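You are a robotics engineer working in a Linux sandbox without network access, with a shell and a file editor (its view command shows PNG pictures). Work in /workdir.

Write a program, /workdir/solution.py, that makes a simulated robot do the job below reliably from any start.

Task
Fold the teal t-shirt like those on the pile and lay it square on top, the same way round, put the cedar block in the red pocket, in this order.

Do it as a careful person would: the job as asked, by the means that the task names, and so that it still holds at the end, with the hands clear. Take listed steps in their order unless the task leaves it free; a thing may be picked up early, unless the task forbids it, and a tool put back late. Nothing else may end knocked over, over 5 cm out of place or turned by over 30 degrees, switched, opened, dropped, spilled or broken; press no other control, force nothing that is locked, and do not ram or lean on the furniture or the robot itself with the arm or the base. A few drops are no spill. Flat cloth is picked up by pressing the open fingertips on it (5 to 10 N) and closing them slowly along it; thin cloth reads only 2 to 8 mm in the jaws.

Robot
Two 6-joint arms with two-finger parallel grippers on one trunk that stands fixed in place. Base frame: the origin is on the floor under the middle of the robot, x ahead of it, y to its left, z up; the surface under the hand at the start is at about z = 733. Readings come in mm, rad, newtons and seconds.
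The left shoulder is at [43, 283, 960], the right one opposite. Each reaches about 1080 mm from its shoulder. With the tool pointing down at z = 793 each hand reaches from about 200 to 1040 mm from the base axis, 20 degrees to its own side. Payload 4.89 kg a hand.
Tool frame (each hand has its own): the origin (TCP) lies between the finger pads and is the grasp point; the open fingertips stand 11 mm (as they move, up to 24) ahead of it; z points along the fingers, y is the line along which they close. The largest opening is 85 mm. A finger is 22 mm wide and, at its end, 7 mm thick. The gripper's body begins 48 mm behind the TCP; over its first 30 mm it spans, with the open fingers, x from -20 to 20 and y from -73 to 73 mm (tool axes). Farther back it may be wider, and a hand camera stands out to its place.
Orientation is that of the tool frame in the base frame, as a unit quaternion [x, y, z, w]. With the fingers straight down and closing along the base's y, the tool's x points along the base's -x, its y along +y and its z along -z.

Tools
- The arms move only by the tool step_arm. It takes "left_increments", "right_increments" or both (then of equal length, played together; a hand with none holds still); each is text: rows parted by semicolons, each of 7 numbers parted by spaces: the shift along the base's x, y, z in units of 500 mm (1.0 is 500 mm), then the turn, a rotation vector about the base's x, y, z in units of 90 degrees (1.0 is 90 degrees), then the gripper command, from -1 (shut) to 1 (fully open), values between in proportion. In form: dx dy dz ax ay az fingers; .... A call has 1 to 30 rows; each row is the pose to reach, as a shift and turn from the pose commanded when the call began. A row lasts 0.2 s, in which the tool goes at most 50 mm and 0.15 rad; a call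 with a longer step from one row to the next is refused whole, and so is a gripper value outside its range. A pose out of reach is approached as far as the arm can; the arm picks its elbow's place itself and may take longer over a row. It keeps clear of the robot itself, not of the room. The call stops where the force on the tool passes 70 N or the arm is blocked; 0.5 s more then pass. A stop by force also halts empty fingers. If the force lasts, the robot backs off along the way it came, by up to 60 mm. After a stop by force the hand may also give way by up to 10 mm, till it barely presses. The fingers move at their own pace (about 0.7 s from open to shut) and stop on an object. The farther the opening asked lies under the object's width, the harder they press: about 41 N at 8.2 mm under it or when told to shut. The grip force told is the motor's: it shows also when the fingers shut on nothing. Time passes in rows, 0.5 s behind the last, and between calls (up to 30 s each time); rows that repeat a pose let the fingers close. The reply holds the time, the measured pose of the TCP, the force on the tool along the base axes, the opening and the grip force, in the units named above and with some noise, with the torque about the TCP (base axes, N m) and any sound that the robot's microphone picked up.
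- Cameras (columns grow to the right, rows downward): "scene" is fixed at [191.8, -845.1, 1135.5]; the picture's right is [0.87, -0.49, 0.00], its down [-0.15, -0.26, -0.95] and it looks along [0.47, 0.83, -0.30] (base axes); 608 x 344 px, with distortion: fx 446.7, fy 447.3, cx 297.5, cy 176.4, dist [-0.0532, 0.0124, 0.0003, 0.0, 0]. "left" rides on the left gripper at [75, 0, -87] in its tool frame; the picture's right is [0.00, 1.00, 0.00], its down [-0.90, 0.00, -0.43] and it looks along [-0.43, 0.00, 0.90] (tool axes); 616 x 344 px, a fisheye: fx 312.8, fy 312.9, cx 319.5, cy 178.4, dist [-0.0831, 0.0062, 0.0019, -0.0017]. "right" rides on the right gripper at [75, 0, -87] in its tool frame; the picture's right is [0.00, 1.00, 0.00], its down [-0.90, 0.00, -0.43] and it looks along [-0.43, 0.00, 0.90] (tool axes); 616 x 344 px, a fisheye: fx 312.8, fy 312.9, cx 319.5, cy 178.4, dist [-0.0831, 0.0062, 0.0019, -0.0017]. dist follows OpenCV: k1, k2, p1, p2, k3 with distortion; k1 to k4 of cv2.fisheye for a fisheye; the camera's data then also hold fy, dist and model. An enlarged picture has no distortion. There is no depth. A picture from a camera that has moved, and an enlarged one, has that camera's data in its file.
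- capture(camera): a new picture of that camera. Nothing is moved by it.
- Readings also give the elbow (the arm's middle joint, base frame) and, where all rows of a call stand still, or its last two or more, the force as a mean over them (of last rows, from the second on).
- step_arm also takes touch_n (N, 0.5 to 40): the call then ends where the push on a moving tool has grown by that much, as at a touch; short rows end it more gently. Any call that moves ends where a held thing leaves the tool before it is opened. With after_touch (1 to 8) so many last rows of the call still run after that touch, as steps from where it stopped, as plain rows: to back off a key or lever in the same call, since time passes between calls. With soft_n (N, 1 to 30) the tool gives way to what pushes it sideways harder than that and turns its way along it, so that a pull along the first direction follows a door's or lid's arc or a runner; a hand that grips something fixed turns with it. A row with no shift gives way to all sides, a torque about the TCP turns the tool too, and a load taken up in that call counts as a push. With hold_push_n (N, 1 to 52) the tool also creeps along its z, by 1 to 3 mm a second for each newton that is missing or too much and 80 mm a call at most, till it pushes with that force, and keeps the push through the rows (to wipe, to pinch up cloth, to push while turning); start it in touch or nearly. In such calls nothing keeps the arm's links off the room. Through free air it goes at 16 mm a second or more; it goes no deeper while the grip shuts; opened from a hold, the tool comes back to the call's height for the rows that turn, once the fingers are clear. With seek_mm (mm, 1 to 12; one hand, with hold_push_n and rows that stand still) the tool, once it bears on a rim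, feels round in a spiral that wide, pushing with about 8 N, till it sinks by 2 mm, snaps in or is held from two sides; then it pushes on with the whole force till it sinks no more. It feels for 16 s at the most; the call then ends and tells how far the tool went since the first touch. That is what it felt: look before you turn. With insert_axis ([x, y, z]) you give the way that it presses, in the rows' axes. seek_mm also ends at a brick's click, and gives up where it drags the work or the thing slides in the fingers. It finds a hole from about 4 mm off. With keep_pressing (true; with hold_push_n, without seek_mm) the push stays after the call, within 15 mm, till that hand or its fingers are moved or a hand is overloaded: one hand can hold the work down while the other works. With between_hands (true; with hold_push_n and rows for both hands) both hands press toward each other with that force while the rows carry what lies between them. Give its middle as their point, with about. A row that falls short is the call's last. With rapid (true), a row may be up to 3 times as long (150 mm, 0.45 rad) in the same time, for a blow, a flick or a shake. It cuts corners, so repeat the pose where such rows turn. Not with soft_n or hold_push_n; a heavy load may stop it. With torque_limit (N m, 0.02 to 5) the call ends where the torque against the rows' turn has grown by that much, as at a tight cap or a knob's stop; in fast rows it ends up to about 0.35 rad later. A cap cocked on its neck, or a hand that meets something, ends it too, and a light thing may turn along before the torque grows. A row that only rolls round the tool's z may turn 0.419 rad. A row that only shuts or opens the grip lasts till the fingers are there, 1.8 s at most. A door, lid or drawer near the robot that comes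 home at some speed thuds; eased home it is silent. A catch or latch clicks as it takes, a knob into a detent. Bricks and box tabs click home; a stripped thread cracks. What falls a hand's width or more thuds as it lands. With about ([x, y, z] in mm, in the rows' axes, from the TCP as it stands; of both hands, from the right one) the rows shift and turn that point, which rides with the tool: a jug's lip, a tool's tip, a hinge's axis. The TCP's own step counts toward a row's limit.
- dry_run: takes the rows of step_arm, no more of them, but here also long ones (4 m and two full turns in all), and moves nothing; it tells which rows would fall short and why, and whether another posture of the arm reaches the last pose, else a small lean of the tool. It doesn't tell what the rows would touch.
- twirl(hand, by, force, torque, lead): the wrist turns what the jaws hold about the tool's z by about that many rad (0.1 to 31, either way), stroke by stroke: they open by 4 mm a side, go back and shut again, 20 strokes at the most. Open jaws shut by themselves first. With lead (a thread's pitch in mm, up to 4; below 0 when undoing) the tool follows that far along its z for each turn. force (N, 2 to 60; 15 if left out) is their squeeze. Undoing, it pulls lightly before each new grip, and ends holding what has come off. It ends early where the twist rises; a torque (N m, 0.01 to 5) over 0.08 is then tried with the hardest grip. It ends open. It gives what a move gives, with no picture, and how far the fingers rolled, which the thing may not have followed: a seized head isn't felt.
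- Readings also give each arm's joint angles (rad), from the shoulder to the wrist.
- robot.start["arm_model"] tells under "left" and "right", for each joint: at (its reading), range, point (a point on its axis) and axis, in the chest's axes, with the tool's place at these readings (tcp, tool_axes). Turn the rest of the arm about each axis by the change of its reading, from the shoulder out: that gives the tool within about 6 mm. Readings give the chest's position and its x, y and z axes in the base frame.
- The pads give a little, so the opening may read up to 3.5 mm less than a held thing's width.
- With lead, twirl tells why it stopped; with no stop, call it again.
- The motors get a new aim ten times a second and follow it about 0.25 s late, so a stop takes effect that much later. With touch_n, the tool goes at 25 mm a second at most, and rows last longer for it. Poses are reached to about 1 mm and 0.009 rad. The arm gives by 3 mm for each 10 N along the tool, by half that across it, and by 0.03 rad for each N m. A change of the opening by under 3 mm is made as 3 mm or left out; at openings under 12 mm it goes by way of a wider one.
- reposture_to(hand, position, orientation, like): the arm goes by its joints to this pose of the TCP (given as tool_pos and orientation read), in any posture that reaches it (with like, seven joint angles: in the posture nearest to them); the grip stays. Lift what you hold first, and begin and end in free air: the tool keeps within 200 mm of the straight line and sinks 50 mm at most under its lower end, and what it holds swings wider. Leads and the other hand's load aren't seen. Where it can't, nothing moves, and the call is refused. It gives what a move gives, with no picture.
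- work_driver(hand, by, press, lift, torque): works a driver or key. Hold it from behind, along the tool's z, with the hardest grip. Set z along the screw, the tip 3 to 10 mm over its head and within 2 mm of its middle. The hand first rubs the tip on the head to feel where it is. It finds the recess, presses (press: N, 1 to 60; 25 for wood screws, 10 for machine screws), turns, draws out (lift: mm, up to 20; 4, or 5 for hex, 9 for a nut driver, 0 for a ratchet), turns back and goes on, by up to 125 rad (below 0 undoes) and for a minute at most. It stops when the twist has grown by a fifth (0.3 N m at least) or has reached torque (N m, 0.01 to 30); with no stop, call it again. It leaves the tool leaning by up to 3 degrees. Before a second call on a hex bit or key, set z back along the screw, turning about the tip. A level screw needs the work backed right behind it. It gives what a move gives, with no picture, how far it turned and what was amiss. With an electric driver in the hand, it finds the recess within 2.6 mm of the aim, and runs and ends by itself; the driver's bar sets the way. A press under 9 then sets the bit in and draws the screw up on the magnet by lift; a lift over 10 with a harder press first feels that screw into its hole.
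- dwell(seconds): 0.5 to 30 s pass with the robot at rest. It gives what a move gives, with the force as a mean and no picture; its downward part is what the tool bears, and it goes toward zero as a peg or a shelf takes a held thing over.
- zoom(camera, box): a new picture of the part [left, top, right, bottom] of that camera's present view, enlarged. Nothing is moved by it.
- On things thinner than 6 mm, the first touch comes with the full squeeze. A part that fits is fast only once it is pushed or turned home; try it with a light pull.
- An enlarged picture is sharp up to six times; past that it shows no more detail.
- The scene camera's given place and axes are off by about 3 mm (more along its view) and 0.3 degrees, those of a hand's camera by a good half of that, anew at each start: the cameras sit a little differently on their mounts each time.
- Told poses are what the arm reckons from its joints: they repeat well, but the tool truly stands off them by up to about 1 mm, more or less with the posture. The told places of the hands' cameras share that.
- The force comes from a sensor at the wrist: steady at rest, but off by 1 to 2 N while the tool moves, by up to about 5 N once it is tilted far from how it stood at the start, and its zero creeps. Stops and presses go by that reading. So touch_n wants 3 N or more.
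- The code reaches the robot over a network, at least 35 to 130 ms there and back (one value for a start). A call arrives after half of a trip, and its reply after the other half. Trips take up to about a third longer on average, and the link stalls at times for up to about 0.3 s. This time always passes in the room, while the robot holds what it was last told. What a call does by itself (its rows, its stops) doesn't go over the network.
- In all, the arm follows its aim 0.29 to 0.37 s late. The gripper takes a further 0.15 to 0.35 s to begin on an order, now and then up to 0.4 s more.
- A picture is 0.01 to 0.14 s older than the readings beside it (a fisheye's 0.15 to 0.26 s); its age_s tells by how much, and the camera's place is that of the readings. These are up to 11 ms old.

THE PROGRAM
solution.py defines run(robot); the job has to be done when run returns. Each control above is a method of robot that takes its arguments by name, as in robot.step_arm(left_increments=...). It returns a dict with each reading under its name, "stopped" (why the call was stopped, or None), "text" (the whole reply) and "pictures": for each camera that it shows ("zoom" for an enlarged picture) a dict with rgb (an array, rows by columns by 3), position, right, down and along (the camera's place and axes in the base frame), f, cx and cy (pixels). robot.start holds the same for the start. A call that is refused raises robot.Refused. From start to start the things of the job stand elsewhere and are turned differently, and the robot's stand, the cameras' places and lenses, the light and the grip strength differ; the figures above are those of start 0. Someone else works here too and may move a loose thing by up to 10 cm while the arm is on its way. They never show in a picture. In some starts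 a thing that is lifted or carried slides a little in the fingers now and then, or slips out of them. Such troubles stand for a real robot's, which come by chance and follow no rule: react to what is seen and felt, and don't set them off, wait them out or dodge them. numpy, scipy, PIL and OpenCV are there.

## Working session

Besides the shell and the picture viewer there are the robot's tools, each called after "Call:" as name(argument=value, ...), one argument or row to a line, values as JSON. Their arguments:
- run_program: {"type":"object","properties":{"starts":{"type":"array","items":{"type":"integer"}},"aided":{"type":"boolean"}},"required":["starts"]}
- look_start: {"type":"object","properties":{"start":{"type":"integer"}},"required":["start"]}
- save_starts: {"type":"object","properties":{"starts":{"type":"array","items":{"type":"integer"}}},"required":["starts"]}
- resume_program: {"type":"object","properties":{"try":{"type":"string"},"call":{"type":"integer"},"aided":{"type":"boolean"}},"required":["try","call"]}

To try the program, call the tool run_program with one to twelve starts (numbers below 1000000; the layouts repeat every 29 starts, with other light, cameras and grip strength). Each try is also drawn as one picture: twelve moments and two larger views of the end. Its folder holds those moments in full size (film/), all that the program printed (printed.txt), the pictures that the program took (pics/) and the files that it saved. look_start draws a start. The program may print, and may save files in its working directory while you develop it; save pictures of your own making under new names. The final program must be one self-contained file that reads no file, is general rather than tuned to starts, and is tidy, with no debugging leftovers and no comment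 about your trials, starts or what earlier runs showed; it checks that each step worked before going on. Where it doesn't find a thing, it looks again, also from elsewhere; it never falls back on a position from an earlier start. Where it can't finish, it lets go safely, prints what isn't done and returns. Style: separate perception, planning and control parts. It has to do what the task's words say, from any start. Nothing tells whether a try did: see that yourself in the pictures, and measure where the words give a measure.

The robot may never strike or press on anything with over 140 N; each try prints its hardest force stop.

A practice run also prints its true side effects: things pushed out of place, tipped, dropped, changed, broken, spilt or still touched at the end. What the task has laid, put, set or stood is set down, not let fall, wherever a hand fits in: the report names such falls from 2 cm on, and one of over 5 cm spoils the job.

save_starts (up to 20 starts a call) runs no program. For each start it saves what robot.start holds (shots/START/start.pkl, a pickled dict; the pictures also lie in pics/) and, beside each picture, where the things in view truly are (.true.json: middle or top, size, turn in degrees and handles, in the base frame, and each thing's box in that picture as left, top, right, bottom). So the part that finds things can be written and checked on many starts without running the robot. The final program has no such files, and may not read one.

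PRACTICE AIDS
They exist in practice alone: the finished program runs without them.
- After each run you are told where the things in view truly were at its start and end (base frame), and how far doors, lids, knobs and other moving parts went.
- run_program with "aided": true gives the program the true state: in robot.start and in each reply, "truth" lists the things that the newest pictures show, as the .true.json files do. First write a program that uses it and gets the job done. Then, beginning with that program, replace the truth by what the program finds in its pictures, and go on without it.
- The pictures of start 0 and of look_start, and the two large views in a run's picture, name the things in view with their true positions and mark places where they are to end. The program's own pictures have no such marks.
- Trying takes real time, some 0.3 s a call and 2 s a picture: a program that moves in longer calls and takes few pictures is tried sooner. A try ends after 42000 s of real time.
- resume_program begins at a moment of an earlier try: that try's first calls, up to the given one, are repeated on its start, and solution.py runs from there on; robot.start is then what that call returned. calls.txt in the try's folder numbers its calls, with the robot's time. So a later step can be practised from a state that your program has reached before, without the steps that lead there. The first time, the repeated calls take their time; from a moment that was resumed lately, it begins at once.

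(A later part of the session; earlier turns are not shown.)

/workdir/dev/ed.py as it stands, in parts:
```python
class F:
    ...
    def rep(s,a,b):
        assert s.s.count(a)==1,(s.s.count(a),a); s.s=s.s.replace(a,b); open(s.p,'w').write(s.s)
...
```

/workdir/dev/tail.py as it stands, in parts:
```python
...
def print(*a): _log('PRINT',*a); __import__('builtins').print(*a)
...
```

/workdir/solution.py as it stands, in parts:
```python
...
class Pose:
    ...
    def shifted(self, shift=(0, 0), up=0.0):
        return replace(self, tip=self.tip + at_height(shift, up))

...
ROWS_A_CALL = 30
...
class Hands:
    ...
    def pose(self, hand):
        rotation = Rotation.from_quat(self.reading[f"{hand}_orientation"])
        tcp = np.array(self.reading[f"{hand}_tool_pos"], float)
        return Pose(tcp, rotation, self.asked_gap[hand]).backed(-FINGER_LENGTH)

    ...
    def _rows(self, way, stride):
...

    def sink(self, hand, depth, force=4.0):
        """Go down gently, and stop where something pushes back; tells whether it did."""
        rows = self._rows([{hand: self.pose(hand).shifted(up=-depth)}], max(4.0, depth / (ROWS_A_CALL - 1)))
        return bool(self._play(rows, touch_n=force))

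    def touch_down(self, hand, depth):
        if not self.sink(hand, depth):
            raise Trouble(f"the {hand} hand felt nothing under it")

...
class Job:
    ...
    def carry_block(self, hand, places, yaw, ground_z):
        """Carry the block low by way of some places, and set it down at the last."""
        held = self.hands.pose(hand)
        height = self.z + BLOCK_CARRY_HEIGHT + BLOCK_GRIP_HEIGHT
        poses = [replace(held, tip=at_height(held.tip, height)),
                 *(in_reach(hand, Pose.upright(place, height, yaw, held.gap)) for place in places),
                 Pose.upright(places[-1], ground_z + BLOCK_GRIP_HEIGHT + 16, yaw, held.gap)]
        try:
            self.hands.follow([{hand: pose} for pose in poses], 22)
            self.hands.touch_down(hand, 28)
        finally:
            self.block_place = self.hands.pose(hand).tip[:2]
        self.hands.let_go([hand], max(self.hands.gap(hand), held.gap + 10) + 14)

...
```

```bash
cd /workdir; cat dev/parts/c_plan.py; cat dev/build.py; cat dev/ed.py; cat dev/t12.py
```

```text
# ---------------------------------------------------------------------------------------------
# Planning
# ---------------------------------------------------------------------------------------------

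TOOL_DOWN = Rotation.from_quat([0, 1, 0, 0])
ARM_BASE = {hand: np.array([60.0, 420.0 * SIDE[hand], 960.0]) for hand in HANDS}
TOOL_LENGTH, WRIST_LINK, WRIST_OFFSET = 242.0, 100.0, 134.0
LONGEST_STRETCH = 798.0  # from the shoulder to the wrist, with the elbow still bent

PINCH_LEAN = 24.0  # the most that a hand may lean and still pinch flat cloth
PILE_TO_WORK = 374.0  # from the pile's middle to that of a shirt laid beside it, with room for the hands
FOLD_TAKE_UP = 4.0  # the cloth that goes into half the bend of a fold
# The ways that carry an edge over a fold, as (way on, height) in shares of their span. The side is
# drawn out taut; the hem goes high, so that it does not drag the layers that it comes to lie on.
SIDE_ARC = ((0, 0), (0.1, 0.13), (0.28, 0.29), (0.46, 0.33), (0.68, 0.19), (0.9, 0.03), (1, 0))
HEM_ARC = ((0.1, 0.14), (0.3, 0.34), (0.56, 0.47), (0.81, 0.29), (0.95, 0.11), (1, 0))

# How wide each kind of pinch begins, and how far its middle lies from the cloth's edge.
FOLD_GAP = 42.0
EDGE_GAP, EDGE_INSET = 34.0, 14.0
SLEEVE_GAP, SLEEVE_INSET = 36.0, 22.0
RIDGE_GAP, RIDGE_INSET = 84.0, 32.0

# Where the fingertips stop short of a pinched part's mirror image, since it unrolls once let go.
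SLEEVE_SLACK, CORNER_SLACK, HEM_SLACK = 36.0, 44.0, 4.0
RIDGE_PLACE = (-32.0, 4.0)  # of the fingertips on the ridge, from the packet's middle once it has unrolled
# How far the fingers trail at the end of each move.
SIDE_LEAN, HEM_LEAN, LAY_LEAN = 40.0, 30.0, 45.0

# Where the top of the pile is patted, as (way from its middle toward the collar, places across).
FIRST_PATS = ((52, (-42, 42)), (84, (30, 0, -30)), (52, (-14, 14)), (15, (34, 0, -34)),
              (-22, (-34, 0, 34)), (-58, (34, -34)), (-89, (-34, 0, 34)))
LAST_PATS = ((90, (14, -14)), (66, (-22, 22)), (30, (22, -22)), (-40, (-22, 22)), (-80, (22, -22)))

BLOCK_GRIP_HEIGHT = 10.0  # of the fingertips over the block's foot
BLOCK_CARRY_HEIGHT = 30.0  # of the block's foot over the desk


@dataclass
class Pose:
    """Where the fingertips meet, how the tool is turned and how wide it is open."""
    tip: np.ndarray
    rotation: Rotation
    gap: float

    @staticmethod
    def upright(point, z, yaw, gap):
        """Fingers down, the camera behind them as seen along yaw, closing across yaw."""
        return Pose(at_height(point, z), Rotation.from_euler("z", yaw, degrees=True) * TOOL_DOWN, gap)

    @property
    def tcp(self):
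        return self.backed(FINGER_LENGTH).tip

    def backed(self, way):
        return replace(self, tip=self.tip - self.rotation.apply(UP * way))

    def shifted(self, shift=(0, 0), up=0.0):
        return replace(self, tip=self.tip + at_height(shift, up))

    def opened(self, gap):
        return replace(self, gap=gap)

    def leaning(self, toward, angle, about=None):
        """The fingers swung to point toward a level direction, about their tips or another point."""
        swing = Rotation.from_rotvec(np.cross(at_height(unit(toward[:2]), 0), UP) * np.radians(angle))
        about = self.tip if about is None else about
        return Pose(about + swing.apply(self.tip - about), swing * self.rotation, self.gap)


def fingertip_lag(gap):
    """How far the open fingertips stand behind the place where they meet."""
    return 57 - np.sqrt(57 ** 2 - (gap / 2 - 6.3) ** 2)


def reaches(hand, pose):
    fingers = pose.rotation.apply(UP)
    wrist = pose.tcp - TOOL_LENGTH * fingers - ARM_BASE[hand]
    swing = np.degrees(np.arcsin(min(1.0, WRIST_OFFSET / np.linalg.norm(wrist[:2]))))
    elbow_axis = at_height(direction(heading(wrist) + SIDE[hand] * swing + 90), 0)
    forearm_end = wrist - WRIST_LINK * unit(np.cross(fingers, elbow_axis)) + SIDE[hand] * WRIST_OFFSET * elbow_axis
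    return np.linalg.norm(forearm_end) < LONGEST_STRETCH


def in_reach(hand, pose, toward=None, about=None):
    """The pose, leaning no more than the arm needs to get there."""
    toward = pose.tip - ARM_BASE[hand] if toward is None else toward
    for angle in range(0, 56, 2):
        leaning = pose.leaning(toward, angle, about)
        if reaches(hand, leaning):
            return leaning
    raise Trouble(f"the {hand} hand does not reach far enough")


def viewpoint(hand, place, z, height, aside=0.0):
    """A pose from which the hand's camera sees a place clear of the fingers."""
    pose = Pose.upright(place[:2] + np.array([52 - 0.21 * height, aside]), z + height, 0, FULL_GAP)
    return in_reach(hand, pose, about=at_height(place, z))


def over_fold(start, end, arc):
    """Points on the way over a fold, each with the share of the span that lies behind it."""
    return [(start + share * (end - start) + UP * height * np.linalg.norm(end - start), share)
            for share, height in arc]


def trailing(hand, pose, way, angle):
    """The pose with its fingers trailing behind along a way, by as much of an angle as the arm allows."""
    for lean in np.arange(angle, 0, -2.0):
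        if reaches(hand, pose.leaning(-way, lean)):
            return pose.leaning(-way, lean).shifted(up=0.3 * lean)
    return in_reach(hand, pose)


def work_area(shirt, pile):
    """Axes away from the robot and to its left, at the near end of the free place that the shirt lies on."""
    desk = Frame.turned(shirt.frame.point(225 * shirt.scale), wrap(heading(pile.frame.along), 90))
    front = desk.local(shirt.cloth.points)[:, 0].min()
    to_pile = desk.local(pile.frame.origin)[1]
    aside = np.clip(to_pile - np.sign(to_pile) * PILE_TO_WORK, -100, 100)
    return replace(desk, origin=desk.point(front, aside))


@dataclass
class FirstGrips:
    """The two pinches on the first fold line, and the pull that brings the far one within reach."""
    near_hand: str
    near: Pose
    far: Pose
    away: np.ndarray
    pull: np.ndarray


def plan_first_grips(frame, scale, width, desk, z):
    """Pinches at the hem and the shoulder, on the side of the shirt that `frame.across` points to."""
    line = width / 2 + FOLD_TAKE_UP
    shoulder = scale * np.interp(line / scale, HALF_PATTERN[6:3:-1, 1], HALF_PATTERN[6:3:-1, 0])
    near, far = sorted((frame.point(24, line), frame.point(shoulder - 15, line)), key=lambda p: p @ desk.along)
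    far_hand = "left" if frame.across @ desk.across > 0 else "right"
    away = unit(far - near)
    near_pose, far_pose = (Pose.upright(point, z, heading(away), FOLD_GAP) for point in (near, far))
    outward = unit(near - frame.point(235 * scale))
    for way in range(0, 260, 10):
        if reaches(far_hand, far_pose.shifted(way * outward, 40).leaning(away, PINCH_LEAN)):
            return FirstGrips(OTHER[far_hand], near_pose, far_pose, away, outward * (way + 25 * (way > 0)))
    raise Trouble("the shirt lies too far away")


def plan_first_fold(held, hang, shirt_middle, desk, z):
    """Lift the shirt by its fold line, turn it across the desk and lay it face down, away from the robot."""
    bar = held["left"].tip[:2] - held["right"].tip[:2]
    middle = held["right"].tip[:2] + bar / 2
    turn = wrap(heading(desk.across) - heading(bar))
    yaw = wrap(heading(bar), 180)

    def both(centre, height, share):
        half = direction(heading(bar) + share * turn) * (np.linalg.norm(bar) / 2 + 2)
        return {hand: in_reach(hand, Pose.upright(centre + SIDE[hand] * half, z + height, yaw + share * turn, 0))
                for hand in HANDS}

    inward = shirt_middle - middle
    end = hang - 28
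    start = desk.point(end - hang - 72)
    lift = [both(middle + 0.05 * inward, 60, 0),
            both(middle + 0.6 * inward - 40 * desk.along, 0.56 * hang, 0.05),
            both(shirt_middle - 80 * desk.along, 0.92 * hang, 0.25),
            both((shirt_middle + start) / 2 - 30 * desk.along, hang + 80, 0.62),
            both(start, hang + 95, 1)]
    descent = ((hang + 72, hang + 10), (hang - 8, hang - 22), (0.53 * hang, 0.49 * hang), (40, 41), (0, 11))
    lay = [both(desk.point(end - back), height, 1) for back, height in descent]
    return lift, lay


def plan_second_grips(frame, scale, cloth, line, z):
    """Pinches on the hem corner and the sleeve tip, as far as they still lie outside the second fold line."""
    local = frame.local(cloth.points)
    sleeve = local[local[:, 0] > 230 * scale]
    depth = sleeve[:, 1].min()
    sleeve_grip = sleeve[sleeve[:, 1] < depth + 4, 0].mean() + 4, depth + SLEEVE_INSET
    corner_grip = 20, local[np.abs(local[:, 0] - 22) < 6, 1].min() + EDGE_INSET
    sleeve_hand = "left" if frame.along[1] > 0 else "right"
    parts = ((sleeve_hand, sleeve_grip, SLEEVE_GAP), (OTHER[sleeve_hand], corner_grip, EDGE_GAP))
    grips = {hand: Pose.upright(frame.point(*point), z, heading(-frame.along), gap)
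             for hand, point, gap in parts if point[1] < -line - 20}
    if not grips:
        raise Trouble("something sticks out where it can't be folded in")
    return sleeve_hand, grips


def side_by_side(middle, away, half, z, gap, far_hand):
    """Both hands close together, one beyond the other and leaning apart, closing across `away`."""
    far = Pose.upright(middle + half * away, z, heading(away), gap).leaning(-away, 4)
    near = Pose.upright(middle - half * away, z, heading(away), gap).leaning(away, 21)
    for extra in range(0, 30, 2):
        poses = {far_hand: far.leaning(away, extra), OTHER[far_hand]: near.leaning(away, extra)}
        if all(reaches(hand, pose.shifted(up=40)) for hand, pose in poses.items()):
            break
    return poses, extra


def far_hand_at(middle):
    return "left" if middle[1] > 0 else "right"


def plan_pull(frame, scale, width, desk, z):
    """How far to draw the shirt in, so that both hands will reach both of its ends."""
    room = desk.local(frame.point(220 * scale, -width / 2))[0] + 20
    for pull in np.arange(0, room, 10):
        ends = [frame.point(along, -pull) for along in (10, 410 * scale)]
        far_hand = far_hand_at(np.mean(ends, axis=0))
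        if all(side_by_side(end, frame.across, width / 2 - 20, z, 0, far_hand)[1] <= 2 for end in ends):
            return pull
    return max(room, 0.0)


def plan_second_fold(frame, grips, sleeve_hand, line, pull, z):
    """Draw the shirt in, then carry its near side over a fold that lies `line` from the middle."""
    way = [{} for _ in SIDE_ARC]
    for hand, grip in grips.items():
        along, across = frame.local(grip.tip[:2])
        start = at_height(frame.point(along, across - pull), z + 10)
        landing = -across - 2 * line - (SLEEVE_SLACK if hand == sleeve_hand else CORNER_SLACK) - pull
        end = at_height(frame.point(along, landing), z + (18 if hand == sleeve_hand else 11))
        for poses, (point, share) in zip(way, over_fold(start, end, SIDE_ARC)):
            poses[hand] = trailing(hand, Pose(point, grip.rotation, 0), frame.across, SIDE_LEAN * share)
    return way


def plan_hem_fold(strip, desk, z):
    """Pinches near both corners of the strip's hem, and the way that lays them on its shoulders."""
    frame = strip.frame.facing(desk.along)
    far_hand = far_hand_at(frame.point(strip.length / 2))
    near, far = sorted(strip.corners, key=lambda corner: corner @ frame.across)
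    half = max(np.linalg.norm(far - near) / 2 - 24, 56)
    start = at_height(frame.point(EDGE_INSET), z + 4)
    end = at_height(frame.point(strip.length - EDGE_INSET - HEM_SLACK, -3), z + 34)
    grips, _ = side_by_side(start[:2], unit(far - near), half, z, EDGE_GAP, far_hand)
    way = []
    for point, share in over_fold(start, end, HEM_ARC):
        poses, _ = side_by_side(point[:2], frame.across, half + 3, point[2], 0, far_hand)
        way.append({hand: trailing(hand, pose, frame.along, HEM_LEAN * max(0.0, 2 * share - 1))
                    for hand, pose in poses.items()})
    return grips, way


def plan_ridge_grip(packet, z):
    """The wide pinch over the middle of the packet's fold; `packet.frame.along` points to its open end."""
    point = packet.frame.point(RIDGE_INSET - packet.length / 2)
    yaw = wrap(heading(packet.frame.across), 180)
    return in_reach("left", Pose.upright(point, z, yaw, RIDGE_GAP), direction(yaw)), yaw


def plan_stacking(packet, yaw, pile, z, pile_z):
    """Lift the packet by its ridge, and lay it on the pile open end first with its other face up."""
    grip = packet.frame.point(RIDGE_INSET - packet.length / 2)
    inward, collar = packet.frame.along, pile.frame.along
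    hang = packet.length - 40
    end = pile.frame.point(*RIDGE_PLACE)
    end_yaw = yaw + wrap(heading(-collar) - heading(inward))
    lift = [Pose.upright(grip + 15 * inward, z + 55, yaw, 0),
            Pose.upright(grip + 0.4 * hang * inward, z + 0.85 * hang, yaw, 0),
            Pose.upright(grip + 0.8 * hang * inward, pile_z + hang + 40, yaw, 0),
            Pose.upright(end + hang * collar, pile_z + hang + 32, end_yaw, 0)]
    lay = []
    for share in (0, 0.15, 0.35, 0.6, 0.85, 1):
        height = hang * (0.6 * (1 - share) + 0.4 * np.sqrt(1 - share ** 2)) + 14 + 8 * share
        pose = Pose.upright(end + hang * (1 - share) * collar, pile_z + height, end_yaw, 0)
        lay.append(pose.leaning(collar, LAY_LEAN * min(1.0, 1.3 * share)))
    return ([{"left": in_reach("left", pose)} for pose in way] for way in (lift, lay))


def plan_smoothing(pile, z):
    """Pat the top of the pile flat with open fingertips, spread its collar, and pat it once more."""
    yaw = wrap(heading(pile.frame.along), 180)

    def tips(along, across, height, gap=FULL_GAP):
        pose = Pose.upright(pile.frame.point(along, across), z + height - fingertip_lag(gap), yaw, gap)
        return {"left": in_reach("left", pose)}

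    def pats(rows, low):
        return [tips(along, across, height) for along, places in rows for across in places
                for height in (55, low, low, 55)]

    stroke = ((60, 30), (5, 30), (5, 30), (5, 45), (5, 60), (5, 75), (60, 75))
    spreading = [tips(along, 0, height, gap) for along in (55, 80) for height, gap in stroke]
    return [tips(52, -42, 90), *pats(FIRST_PATS, 2), *spreading, *pats(LAST_PATS, -3)]


def plan_block_grip(hand, block, long_way):
    """Fingers on the block's two ends or on its two sides, open no wider than need be."""
    closing = block.frame.along if long_way else block.frame.across
    yaw = wrap(heading(closing) - 90 + 25 * SIDE[hand], 180) - 25 * SIDE[hand]
    span = block.size[0 if long_way else 1]
    grip = Pose.upright(block.frame.origin + (2, 0), block.foot_z + BLOCK_GRIP_HEIGHT, yaw, span + 14)
    return in_reach(hand, grip, direction(yaw)), span


import glob,sys
s=''.join(open(f).read() for f in sorted(glob.glob('/workdir/dev/parts/*.py')))
if 'clean' not in sys.argv:
    s+=open('/workdir/dev/tail.py').read()
    if len(sys.argv)>1: s+='_V=%s.get(_START,{}); globals().update(_V); _log("var",*_V.values())\n'%sys.argv[1]
compile(s,'s','exec'); open('/workdir/solution.py','w').write(s)
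class F:
    def __init__(s,p): s.p='/workdir/dev/'+({'a':'parts/a_head.py','b':'parts/b_see.py','c':'parts/c_plan.py','d':'parts/d_ctl.py','e':'parts/e_job.py','t':'tail.py'}[p]); s.s=open(s.p).read()
    def rep(s,a,b):
        assert s.s.count(a)==1,(s.s.count(a),a); s.s=s.s.replace(a,b); open(s.p,'w').write(s.s)
    def span(s,a,z,b):
        i=s.s.index(a); j=s.s.index(z,i+1) if z else len(s.s); s.s=s.s[:i]+b+s.s[j:]; open(s.p,'w').write(s.s)
import sys,glob,re,numpy as np
sys.path.insert(0,'/workdir/dev')
from offline import *
ims=[];D=[]
for d in sorted(glob.glob('/workdir/runs/%s_*'%sys.argv[1])):
    fs=[f for f in sorted(glob.glob(d+'/pics/*.png')) if 'left' in f or 'right' in f]
    P=[pic(f) for f in fs]; pairs=[]
    for k in range(len(fs)-1):
        if 'left' in fs[k] and 'left' in fs[k+1]:
            dd=P[k+1].position-P[k].position
            if -125<dd[1]<-70 and -20<dd[0]<110 and abs(dd[2])<50 and P[k].position[2]>1100: pairs.append(P[k:k+2])
    if len(pairs)<3: continue
    a,b=pairs[0],pairs[-1]
    pl=a[0].position[:2]+(142,-30)
    c=S.cloth_near(S.TopView.around(a,770,pl,260),pl); pl=c.middle
    pz=S.print_height(a,pl,np.arange(735,820,2.))+4
    pile=S.read_rectangle(S.cloth_near(S.TopView.around(a,pz-12,pl,260),pl).points,0)
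    tz=S.print_height(b,pl,pz+np.arange(-14,60,2.))
    top=S.cloth_near(S.TopView.around(b,tz-10,pl,260),pl); r=S.read_rectangle(top.points,S.heading(pile.frame.along))
    print(d[-3:],'size %+.0f %+.0f'%(r.length-pile.length,r.width-pile.width),'turn %.1f'%S.wrap(S.heading(r.frame.along)-S.heading(pile.frame.along)),'off',pile.frame.local(r.frame.origin).round(),'past pile',pile.overhang(top.points).round(),'past own',r.overhang(top.points).round(),'dz',tz-pz)
    def stamp(P,z):
        c=S.cloth_near(S.TopView.around(P,z,pl,200,1.),pl); q=pile.frame.local(c.printed); e=pile.frame.local(c.points); return np.r_[np.percentile(q[:,0],97),np.mean(np.percentile(q[:,1],[3,97])),e[:,0].max(),e[abs(e[:,1])<50,0].min()].round()
    print('      pile',stamp(a,pz-4),'mine',stamp(b,tz)); D.append(stamp(b,tz)-stamp(a,pz-4))
    if len(sys.argv)>2 and d[-3:] in sys.argv[2]:
        im=img(S.TopView(a,pz-6,pile.frame,(140,130),.7)); h,w=im.shape[:2]; A,B=int(pile.length/1.4),int(pile.width/1.4); cv2.rectangle(im,(w//2-B,h//2-A),(w//2+B,h//2+A),(255,0,255),1); ims.append(im)
    elif len(sys.argv)>2: continue
    v=S.TopView(b,tz-6,pile.frame,(140,130),.7); im=img(v); im=np.clip(im*(110/np.median(im[...,1][100:300,100:270])),0,255).astype(np.uint8)
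    h,w=im.shape[:2]; A,B=int(pile.length/1.4),int(pile.width/1.4); cv2.rectangle(im,(w//2-B,h//2-A),(w//2+B,h//2+A),(255,0,255),1); cv2.putText(im,d[-3:],(3,22),0,.7,(0,255,255),2); ims.append(im)
sheet(ims,4)
print(np.mean(D,0),np.std(D,0))
```

```bash
cd /workdir; ls runs/040_start2079; cat runs/040_start2079/calls.txt | cut -c1-160 | head -170
```

```text
calls.txt
film
film.png
pics
printed.txt
solution.py
1 1.8 s step_arm
2 2.9 s dwell
3 3.0 s capture
4 3.2 s capture
5 5.5 s step_arm
6 6.6 s dwell
7 6.8 s capture
8 6.9 s capture
9 10.1 s step_arm
10 13.4 s step_arm
11 14.8 s step_arm
12 17.7 s step_arm
13 19.9 s step_arm
14 21.0 s dwell
15 21.1 s capture
16 22.7 s step_arm
17 23.8 s dwell
18 23.9 s capture
19 26.4 s step_arm
20 27.6 s dwell
21 27.7 s capture
22 27.8 s capture
23 29.8 s step_arm
24 30.9 s dwell
25 31.1 s capture
26 31.2 s capture
27 34.6 s step_arm
28 35.8 s dwell
29 35.9 s capture
30 36.0 s capture
31 37.5 s step_arm
32 39.1 s step_arm
33 40.8 s step_arm
34 41.8 s step_arm
35 47.6 s step_arm
36 49.0 s step_arm
37 55.3 s step_arm
38 61.5 s step_arm
39 63.1 s step_arm
40 64.9 s step_arm
41 68.5 s step_arm
42 69.6 s dwell
43 69.7 s capture
44 69.9 s capture
45 73.4 s step_arm
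46 74.5 s dwell
47 74.7 s capture
48 74.8 s capture
49 76.2 s step_arm
50 77.9 s step_arm
51 79.5 s step_arm
52 80.5 s step_arm
53 82.3 s step_arm
54 83.7 s step_arm
55 87.5 s step_arm
56 88.9 s step_arm
57 91.0 s step_arm
58 94.6 s step_arm
59 95.7 s dwell
60 95.8 s capture
61 95.9 s capture
62 99.2 s step_arm
63 100.4 s dwell
64 100.5 s capture
65 100.6 s capture
66 102.1 s step_arm
67 104.0 s step_arm
68 105.9 s step_arm
69 106.9 s step_arm
70 112.7 s step_arm
71 114.1 s step_arm
72 119.7 s step_arm
73 121.1 s step_arm
74 123.0 s step_arm
75 124.5 s step_arm
76 126.7 s step_arm
77 127.8 s dwell
78 127.9 s capture
79 128.0 s capture
80 130.3 s step_arm
81 132.9 s step_arm
82 134.1 s dwell
83 134.2 s capture
84 135.8 s step_arm
85 136.9 s dwell
86 137.0 s capture
87 140.1 s step_arm
88 141.2 s dwell
89 141.3 s capture
90 142.7 s step_arm
91 145.4 s step_arm
92 150.5 s step_arm
93 151.9 s step_arm
94 158.7 s step_arm
95 160.7 s step_arm
96 166.1 s step_arm
97 167.8 s step_arm
98 169.8 s step_arm
99 173.8 s step_arm
100 180.6 s step_arm
101 187.4 s step_arm
102 194.2 s step_arm
103 201.0 s step_arm
104 207.8 s step_arm
105 214.6 s step_arm
106 221.4 s step_arm
107 227.8 s step_arm
108 229.8 s step_arm
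109 231.0 s dwell
110 231.1 s capture
111 232.7 s step_arm
112 233.8 s dwell
113 233.9 s capture
114 235.6 s step_arm
115 237.4 s step_arm
116 238.6 s dwell
117 238.7 s capture
118 240.3 s step_arm
119 241.4 s dwell
120 241.5 s capture
121 244.1 s step_arm
122 245.2 s dwell
123 245.4 s capture
124 248.4 s step_arm
125 249.6 s step_arm
126 250.7 s dwell
127 250.9 s capture
128 255.0 s step_arm
129 256.2 s step_arm
130 263.0 s step_arm
131 266.1 s step_arm
132 268.1 s step_arm
133 269.5 s step_arm
134 271.3 s step_arm
135 274.9 s step_arm
136 277.1 s step_arm
137 278.2 s dwell
138 278.3 s capture
139 281.1 s step_arm
140 282.3 s dwell
141 282.4 s capture
142 285.1 s step_arm
143 286.3 s step_arm
144 287.4 s dwell
145 287.5 s capture
146 291.7 s step_arm
147 293.6 s step_arm
148 298.2 s step_arm
149 300.0 s step_arm
150 301.4 s step_arm
151 303.3 s step_arm
152 304.3 s step_arm
153 306.2 s step_arm
154 307.3 s dwell
155 307.4 s capture
156 309.1 s step_arm
```

```bash
cd /workdir/runs; python3 - <<'E'
import glob
def load(d):
    L=[l.split() for l in open(d+'/calls.txt')]
    t=[0]+[float(l[1]) for l in L]
    return [(l[3],round(t[i+1]-t[i],1)) for i,l in enumerate(L)]
A=load('040_start2079');B=load('041_start2079')
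print(len(A),len(B))
for i,(a,b) in enumerate(zip(A,B),1):
    if a[0]!=b[0] or abs(a[1]-b[1])>0.25: print(i,a,b)
for d in sorted(glob.glob('040_*')):
    C=[c[1] for c in load(d) if c[0]=='step_arm']
    print(d,len(C),C[-26:])
E
for d in 04[2-7]*; do echo == $d; head -c 900 $d/printed.txt; done
```

```text
156 70
040_start2005 95 [2.9, 1.8, 1.5, 3.4, 3.3, 1.2, 4.0, 1.7, 6.5, 2.0, 1.3, 1.6, 3.5, 2.2, 2.7, 2.7, 1.0, 4.1, 1.1, 4.4, 1.8, 1.3, 1.7, 0.8, 1.1, 1.5]
040_start2017 105 [2.4, 2.5, 2.1, 3.3, 3.6, 1.2, 4.0, 1.7, 7.1, 1.8, 1.3, 1.7, 3.6, 3.3, 3.5, 3.4, 1.9, 4.1, 1.6, 4.5, 1.7, 1.3, 1.6, 0.9, 1.1, 1.8]
040_start2042 94 [1.6, 2.0, 1.7, 2.3, 4.0, 1.1, 4.1, 1.8, 5.9, 2.0, 1.3, 1.7, 3.8, 3.2, 3.6, 2.6, 1.1, 4.1, 1.8, 4.5, 1.9, 1.3, 1.7, 1.0, 1.3, 1.6]
040_start2072 94 [1.6, 1.9, 1.5, 2.5, 3.5, 1.1, 4.1, 1.8, 5.9, 2.0, 1.5, 1.7, 3.6, 2.5, 2.7, 2.6, 1.1, 4.1, 2.0, 4.5, 1.8, 1.3, 1.8, 0.9, 1.8, 1.4]
040_start2076 97 [2.2, 1.5, 2.5, 3.5, 1.1, 4.2, 1.8, 6.8, 0.9, 2.0, 1.3, 1.7, 3.4, 1.9, 3.0, 2.6, 1.1, 4.1, 1.1, 4.6, 1.8, 1.3, 1.8, 0.9, 1.7, 1.6]
040_start2079 96 [1.8, 1.6, 2.6, 3.0, 1.2, 4.1, 1.2, 6.8, 3.1, 2.0, 1.4, 1.8, 3.6, 2.2, 2.8, 2.7, 1.2, 4.2, 1.9, 4.6, 1.8, 1.4, 1.9, 1.0, 1.9, 1.7]
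040_start2111 96 [2.0, 1.6, 1.6, 2.6, 3.4, 1.2, 4.1, 1.2, 6.2, 1.9, 1.4, 1.8, 3.3, 2.8, 3.0, 3.6, 2.1, 4.2, 1.8, 4.9, 1.8, 1.6, 1.8, 0.9, 1.9, 1.5]
040_start2130 94 [1.6, 2.7, 1.6, 3.3, 3.5, 1.0, 4.0, 1.1, 5.9, 1.9, 1.3, 1.6, 3.5, 2.3, 2.7, 2.5, 1.1, 4.0, 1.1, 4.4, 1.8, 1.3, 1.7, 0.8, 1.7, 1.3]
040_start2164 105 [2.4, 3.4, 2.0, 3.4, 3.1, 1.2, 4.1, 1.1, 6.8, 2.1, 1.3, 1.7, 3.5, 2.2, 3.6, 2.7, 1.3, 5.0, 1.8, 4.5, 1.6, 1.3, 1.7, 1.0, 1.1, 1.8]
040_start2172 95 [2.4, 1.5, 1.5, 2.7, 3.7, 1.1, 4.1, 1.7, 6.1, 1.9, 1.4, 1.7, 3.3, 2.6, 2.8, 2.6, 1.1, 4.1, 1.1, 4.5, 1.8, 1.3, 1.7, 1.0, 1.1, 1.4]
040_start2182 104 [3.6, 3.2, 1.3, 2.3, 3.4, 1.1, 4.0, 1.1, 5.9, 2.0, 1.5, 1.7, 3.2, 3.1, 2.9, 3.4, 1.9, 4.0, 1.1, 4.4, 1.7, 1.3, 1.7, 0.8, 1.1, 1.7]
040_start595 96 [3.3, 1.9, 1.6, 2.6, 3.7, 1.2, 4.1, 1.9, 6.2, 2.0, 1.6, 1.7, 3.7, 3.5, 2.9, 2.6, 2.1, 4.2, 1.8, 4.6, 1.8, 1.4, 1.8, 1.0, 1.1, 1.7]
== 042_start2079
None
t: 150.5
left_tool_pos: [681.9, 72.9, 753.6]
left_orientation: [0.015, 1.0, -0.006, 0.002]
left_ft_force: [-0.4, -0.5, 9.3]
left_moment: [-0.21, 0.06, -0.09]
left_finger_gap: 8.7
left_grasp_force: 82.3
left_joint angles: [0.316, 0.801, 0.0, 1.499, 2.306, 1.56, 0.286]
left_elbow: [347.9, 319.1, 1256.0]
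right_tool_pos: [519.7, -379.9, 1003.9]
right_orientation: [-0.002, 1.0, -0.001, 0.0]
right_ft_force: [0.0, -0.4, 0.0]
right_moment: [0.07, 0.01, 0.01]
right_finger_gap: 85.2
right_grasp_force: 0.1
right_joint angles: [-0.208, -0.058, 0.0, 1.99, 1.93, 1.573, -0.211]
right_elbow: [37.1, -408.1, 1383.9]
left joints allow a turn about the tool's z of: [3.316, -2.618]
chest position: [-0.1, 0.1, 95
== 043_start2079
13.4 ['sink', 'touch_down', 'survey', 'fold_and_stack'] {'left': 1, 'right': 2} stopped in row 14 (right hand): the force on the tool changed by as much as was asked; the commanded pose now 
39.4 ['sink', 'touch_down', 'pinch', 'fold_first_side'] {'left': 1, 'right': 2} stopped in row 5 (right hand): the force on the tool changed by as much as was asked; the commanded pose now l
41.1 ['sink', 'touch_down', 'pinch', 'fold_first_side'] {'left': 2, 'right': 1} stopped in row 5 (left hand): the force on the tool changed by as much as was asked; the commanded pose now li
79.0 ['sink', 'touch_down', 'pinch', 'fold_second_side'] {'left': 1, 'right': 2} stopped in row 5 (right hand): the force on the tool changed by as much as was asked; the commanded pose now l
80.6 ['sink', 'touch_down', 'pinch', 'fold_second_side'] {'left': 2, 'right': 1} stopped in row 5 (left hand): the force on the tool ch== 044_start2079
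stopped in row 7 (left hand): the force on the tool changed by as much as was asked; the commanded pose now lies on the row's line, as far along as the tool got
t: 300.2
left_tool_pos: [440.8, 449.2, 761.8]
left_orientation: [0.0, 1.0, -0.002, -0.001]
left_ft_force: [0.3, 0.3, 1.5]
left_moment: [-0.02, 0.01, 0.0]
left_finger_gap: 40.3
left_grasp_force: 82.3
left_joint angles: [-0.436, 0.274, 0.0, 2.494, 2.766, 1.569, -0.438]
left_elbow: [166.9, 462.1, 1369.
== 045_start2079
None [('left_ft_force', [0.8, -0.9, 9.4]), ('left_finger_gap', 2.8), ('left_grasp_force', 82.3), ('right_ft_force', [0.1, -0.1, 7.4]), ('right_finger_gap', 1.9), ('right_grasp_force', 82.1)]
== 046_start2079
None [('left_ft_force', [0.9, 1.7, 7.6]), ('left_finger_gap', 4.0), ('left_grasp_force', 10.7), ('right_ft_force', [-0.7, -1.0, 6.6]), ('right_finger_gap', 3.1), ('right_grasp_force', 31.0)]
== 047_start2079
stopped in row 7 (right hand): the force on the tool changed by as much as was asked; the commanded pose now lies on the row's line, as far along as the tool got [('left_ft_force', [0.1, 0.5, 0.4]), ('left_finger_gap', 85.2), ('left_grasp_force', 0.0), ('right_ft_force', [-0.1, 0.0, 0.7]), ('right_finger_gap', 26.0), ('right_grasp_force', 65.7)]
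```

```bash
cd /workdir; cat dev/tail.py
```

```text
# ---- development only
import os as _os, re as _re, time as _time, pickle as _pickle, traceback as _tb
_START=int((_re.findall(r'start(\d+)',_os.getcwd()) or [0])[-1]); _LOG=open('log.txt','w'); _T0=_time.time(); _tiles=[]; _J=[]; _S=[]
def _log(*a): _LOG.write(' '.join(str(np.round(x,1).tolist()) if isinstance(x,(np.ndarray,float,np.floating)) else str(x) for x in a)+'\n'); _LOG.flush()
def print(*a): _log('PRINT',*a); __import__('builtins').print(*a)
def _add(rgb,tag=''):
    rgb=np.clip(rgb,0,255).astype(np.uint8); h,w=rgb.shape[:2]; f=min(480/w,300/h)
    a=cv2.resize(rgb,(int(w*f),int(h*f)),interpolation=cv2.INTER_AREA); t=np.zeros((300,480,3),np.uint8); t[:a.shape[0],:a.shape[1]]=a
    cv2.putText(t,'%d:%d %s'%(_START,len(_tiles),tag),(3,20),0,.7,(255,255,0),2); _tiles.append(t); sh=_tiles+[t*0]*(-len(_tiles)%3)
    for k in range(0,len(sh),9): cv2.imwrite('sheet%d.jpg'%(k//9),np.vstack([np.hstack(sh[i:i+3]) for i in range(k,min(k+9,len(sh)),3)])[:,:,::-1])
def _top(pics,z,c,span,tag=''): _add(TopView.around(pics,z,c,(span,span*1.6),span/150).rgb[::-1,::-1],tag)
def _zoom(at,size,tag=''):
    robot=_J[0].hands.robot; _S or _S.append((robot.start['pictures'] if 'scene' in robot.start['pictures'] else robot.capture(camera='scene')['pictures'])['scene']); c=_S[0]; d=np.array(at)-c['position']; z=d@c['along']; u=c['cx']+c['f']*(d@c['right'])/z; v=c['cy']+c['f']*(d@c['down'])/z
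    H,W=c['rgb'].shape[:2]; w=min(c['f']*size/z,W/2-1); hh=min(w*.625,H/2-1); u=np.clip(u,w,W-w); v=np.clip(v,hh,H-hh)
    _add(robot.zoom(camera='scene',box=[int(u-w),int(v-hh),int(u+w),int(v+hh)])['pictures']['zoom']['rgb'],tag)
def _hook(owner,name,after=None,before=None):
    if not (hasattr(owner,name) if owner else name in globals()): return
    f=getattr(owner,name) if owner else globals()[name]
    def g(*a,**k):
        if before: before(*a)
        try: r=f(*a,**k)
        except Trouble as e:
            if not hasattr(e,'told'):
                e.told=1; rd=_J[0].hands.reading
                _log('TROUBLE',name,e,'t%.0f'%rd['t'],'>'.join('%s'%x.name for x in _tb.extract_tb(e.__traceback__)[1:]),[l[:200] for l in rd['text'].split('\n') if not _re.match(r'(left_|right_|t:|chest|.* joints allow)',l)])
            raise
        if after: after(r,*a)
        return r
    setattr(owner,name,g) if owner else globals().__setitem__(name,g)
_hook(Job,'__init__',lambda r,j,*a:_J.append(j))
for _n in ('survey','fold_first_side','fold_second_side','fold_hem_up','lay_on_pile','pocket_block','move_block_on','smooth_stack','inspect_shirt'):
    _hook(Job,_n,lambda r,j,*a,n=_n:_log('done',n,'t%.0f w%.0f'%(j.hands.reading['t'],_time.time()-_T0)))
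_hook(Job,'survey',lambda r,j:_log('survey z',j.z,'pile',j.pile_z-j.z,j.pile.frame.origin,heading(j.pile.frame.along),j.pile.length,j.pile.width))
_hook(Job,'choose_side',lambda r,j,s:_log('side',r.across,'sc %.3f'%j.scale,{k:round(v) for k,v in s.rumpled.items()}))
def _truth(j):
    if 'truth' not in j.hands.robot.start: return None
    return next((t for t in j.hands.robot.capture(camera='left')['truth'] if t['name']=='teal t-shirt'),None)
def _shirt(r,j,st,*a):
    th=SHIRT_VIEWS[st][0]; _top(j.seen,j.z+th,j.place,{3:270,4:230,6:160}.get(th,125)); t=th>3 and _truth(j)
    if t: _log('T%d mid %.0f top %.0f'%(th,t['centre'][2]-j.z,t['top_z']-j.z),*(['neck,hem',j.frame.local(np.array([t['neck'],*t['own_corners'][:2]])[:,:2])[:,0].round()] if th==13 else []))
_hook(Job,'look_at_shirt',_shirt)
_hook(None,'read_one_side_in',lambda r,*a:_log('half',r[1],'turn',wrap(heading(r[0].along)-heading(_J[0].desk.across),180)))
_hook(None,'find_block_on_tray',lambda r,p,z,k:_log('tray',*([k.frame.local(r.frame.origin),'%.2f'%r.contrast] if r else [None])))
_hook(Hands,'_confirm_cloth',lambda r,h,hs:_log('grip',*['%s %.1f'%(x[0],h.gap(x)) for x in hs]))
_hook(None,'plan_pull',lambda r,*a:_log('pull',r))
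_hook(None,'read_strip',lambda r,c,a:_log('strip %.0f hemw %.0f w %.0f'%(r.length,np.linalg.norm(r.corners[0]-r.corners[1]),r.width)))
_hook(None,'plan_ridge_grip',lambda r,p,z:(_log('packet',p.length,p.width),_zoom(at_height(p.frame.origin,z),190)))
_hook(Job,'look_at_block',lambda r,*a:_log('block',*([r.frame.origin,heading(r.frame.along),r.size,'%.2f'%r.contrast] if r else [None])))
def _stack(r,pictures,z,*a):
    j=_J[0]
    if j.frame is None: return
    r=cloth_near(TopView.around(pictures,z-4,j.pile.frame.origin,260),j.pile.frame.origin); _log('stack dz',z-j.pile_z,j.pile.overhang(r.points).round())
    v=TopView(_last[0],j.pile_z+10,j.pile.frame,(150,240),1.); im=np.ascontiguousarray(v.rgb[::-1,::-1]); a,b=int(j.pile.length/2),int(j.pile.width/2)
    cv2.rectangle(im,(240-b,150-a),(240+b,150+a),(255,0,255),1); _add(im); _zoom(at_height(j.pile.frame.origin,j.pile_z),190)
    t=_truth(j); L=lambda p:np.round(j.pile.frame.local(np.array(p)[...,:2])).astype(int).tolist()
    if t: _log('TS mid %.0f top %.0f'%(t['centre'][2]-j.z-40,t['top_z']-j.z-40),'c',L(t['centre']),'neck',L(t['neck']),'hem',L(t['own_corners'][:2]),'cor',L(t['corners']))
_hook(Hands,'sink',lambda r,h,hand,d,*a:d==60 and r and _log('TRsink',hand,h.pose(hand).tip[2]-_J[0].z,h.reading[hand+'_ft_force']))
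_last=[None]
_hook(Job,'look_at_pile',lambda r,*a:_last.__setitem__(0,r))
_hook(None,'collar_heading',_stack)
FAULT=None
_follow0=Hands.follow
def _follow(self,way,stride=44.,tolerance=18.):
    global FAULT
    import sys
    if FAULT and sys._getframe(1).f_code.co_name==FAULT[0] and FAULT[1] in way[0]:
        _,hand,share=FAULT; FAULT=None; rows=self._rows(way,stride); rows=rows[:int(share*len(rows)) if share>0 else share]
        for k in range(0,len(rows),30): self._play(rows[k:k+30])
        p=self.pose(hand); self._play([{hand:p.opened(p.gap+34)}]); self._play([{hand:p}]); _log('TRinjected',p.tip)
        raise Trouble('injected slip')
    return _follow0(self,way,stride,tolerance)
Hands.follow=_follow
def _moved(j,hand,block):
    global FAULT
    if FAULT and FAULT[:2]==('moved',hand): block.frame.origin=block.frame.origin+FAULT[2]; j.block_place=block.frame.origin; FAULT=None
_hook(Job,'move_block_on',None,_moved)
```

```bash
cd /workdir/dev; python3 - <<'E'
from ed import F
f=F('d')
f.rep('''    def sink(self, hand, depth, force=4.0):
        """Go down gently, and stop where something pushes back; tells whether it did."""
        rows = self._rows([{hand: self.pose(hand).shifted(up=-depth)}], max(4.0, depth / (ROWS_A_CALL - 1)))
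''','''    def sink(self, hand, depth, stride=4.0, force=4.0):
        """Go down gently, and stop where something pushes back; tells whether it did."""
        rows = self._rows([{hand: self.pose(hand).shifted(up=-depth)}], max(stride, depth / (ROWS_A_CALL - 1)))
''')
f.rep('''    def touch_down(self, hand, depth):
        if not self.sink(hand, depth):''','''    def touch_down(self, hand, depth, stride=4.0):
        if not self.sink(hand, depth, stride):''')
f=F('e')
f.rep("self.hands.touch_down(hand, 28)","self.hands.touch_down(hand, 28, stride=1.6)")
E
python3 build.py clean; cd ..; diff solution.py dev/solution_040.py; python3 -m pyflakes solution.py 2>&1 | head; ls runs | sed 's/.*start//' | sort -n | uniq | tr '\n' ' '
```

```text
927c927
<     def sink(self, hand, depth, stride=4.0, force=4.0):
---
>     def sink(self, hand, depth, force=4.0):
929c929
<         rows = self._rows([{hand: self.pose(hand).shifted(up=-depth)}], max(stride, depth / (ROWS_A_CALL - 1)))
---
>         rows = self._rows([{hand: self.pose(hand).shifted(up=-depth)}], max(4.0, depth / (ROWS_A_CALL - 1)))
932,933c932,933
<     def touch_down(self, hand, depth, stride=4.0):
<         if not self.sink(hand, depth, stride):
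---
>     def touch_down(self, hand, depth):
>         if not self.sink(hand, depth):
1295c1295
<             self.hands.touch_down(hand, 28, stride=1.6)
---
>             self.hands.touch_down(hand, 28)
python3.13: No module named pyflakes
0 1 2 6 8 10 11 14 16 18 21 24 25 29 30 32 39 40 41 46 60 62 68 69 70 73 74 75 77 78 80 83 86 89 97 98 99 103 107 109 112 115 121 122 123 124 125 127 129 131 134 135 137 140 142 156 185 214 290 295 301 304 310 313 317 320 321 322 323 325 327 329 413 415 418 421 422 423 425 427 428 430 431 434 585 587 589 591 592 594 595 596 597 599 2005 2017 2042 2072 2076 2079 2111 2130 2164 2172 2182 29000 58001 87002 116003 145004 174006 203008 232010 261013 290018 319020 348026 
```

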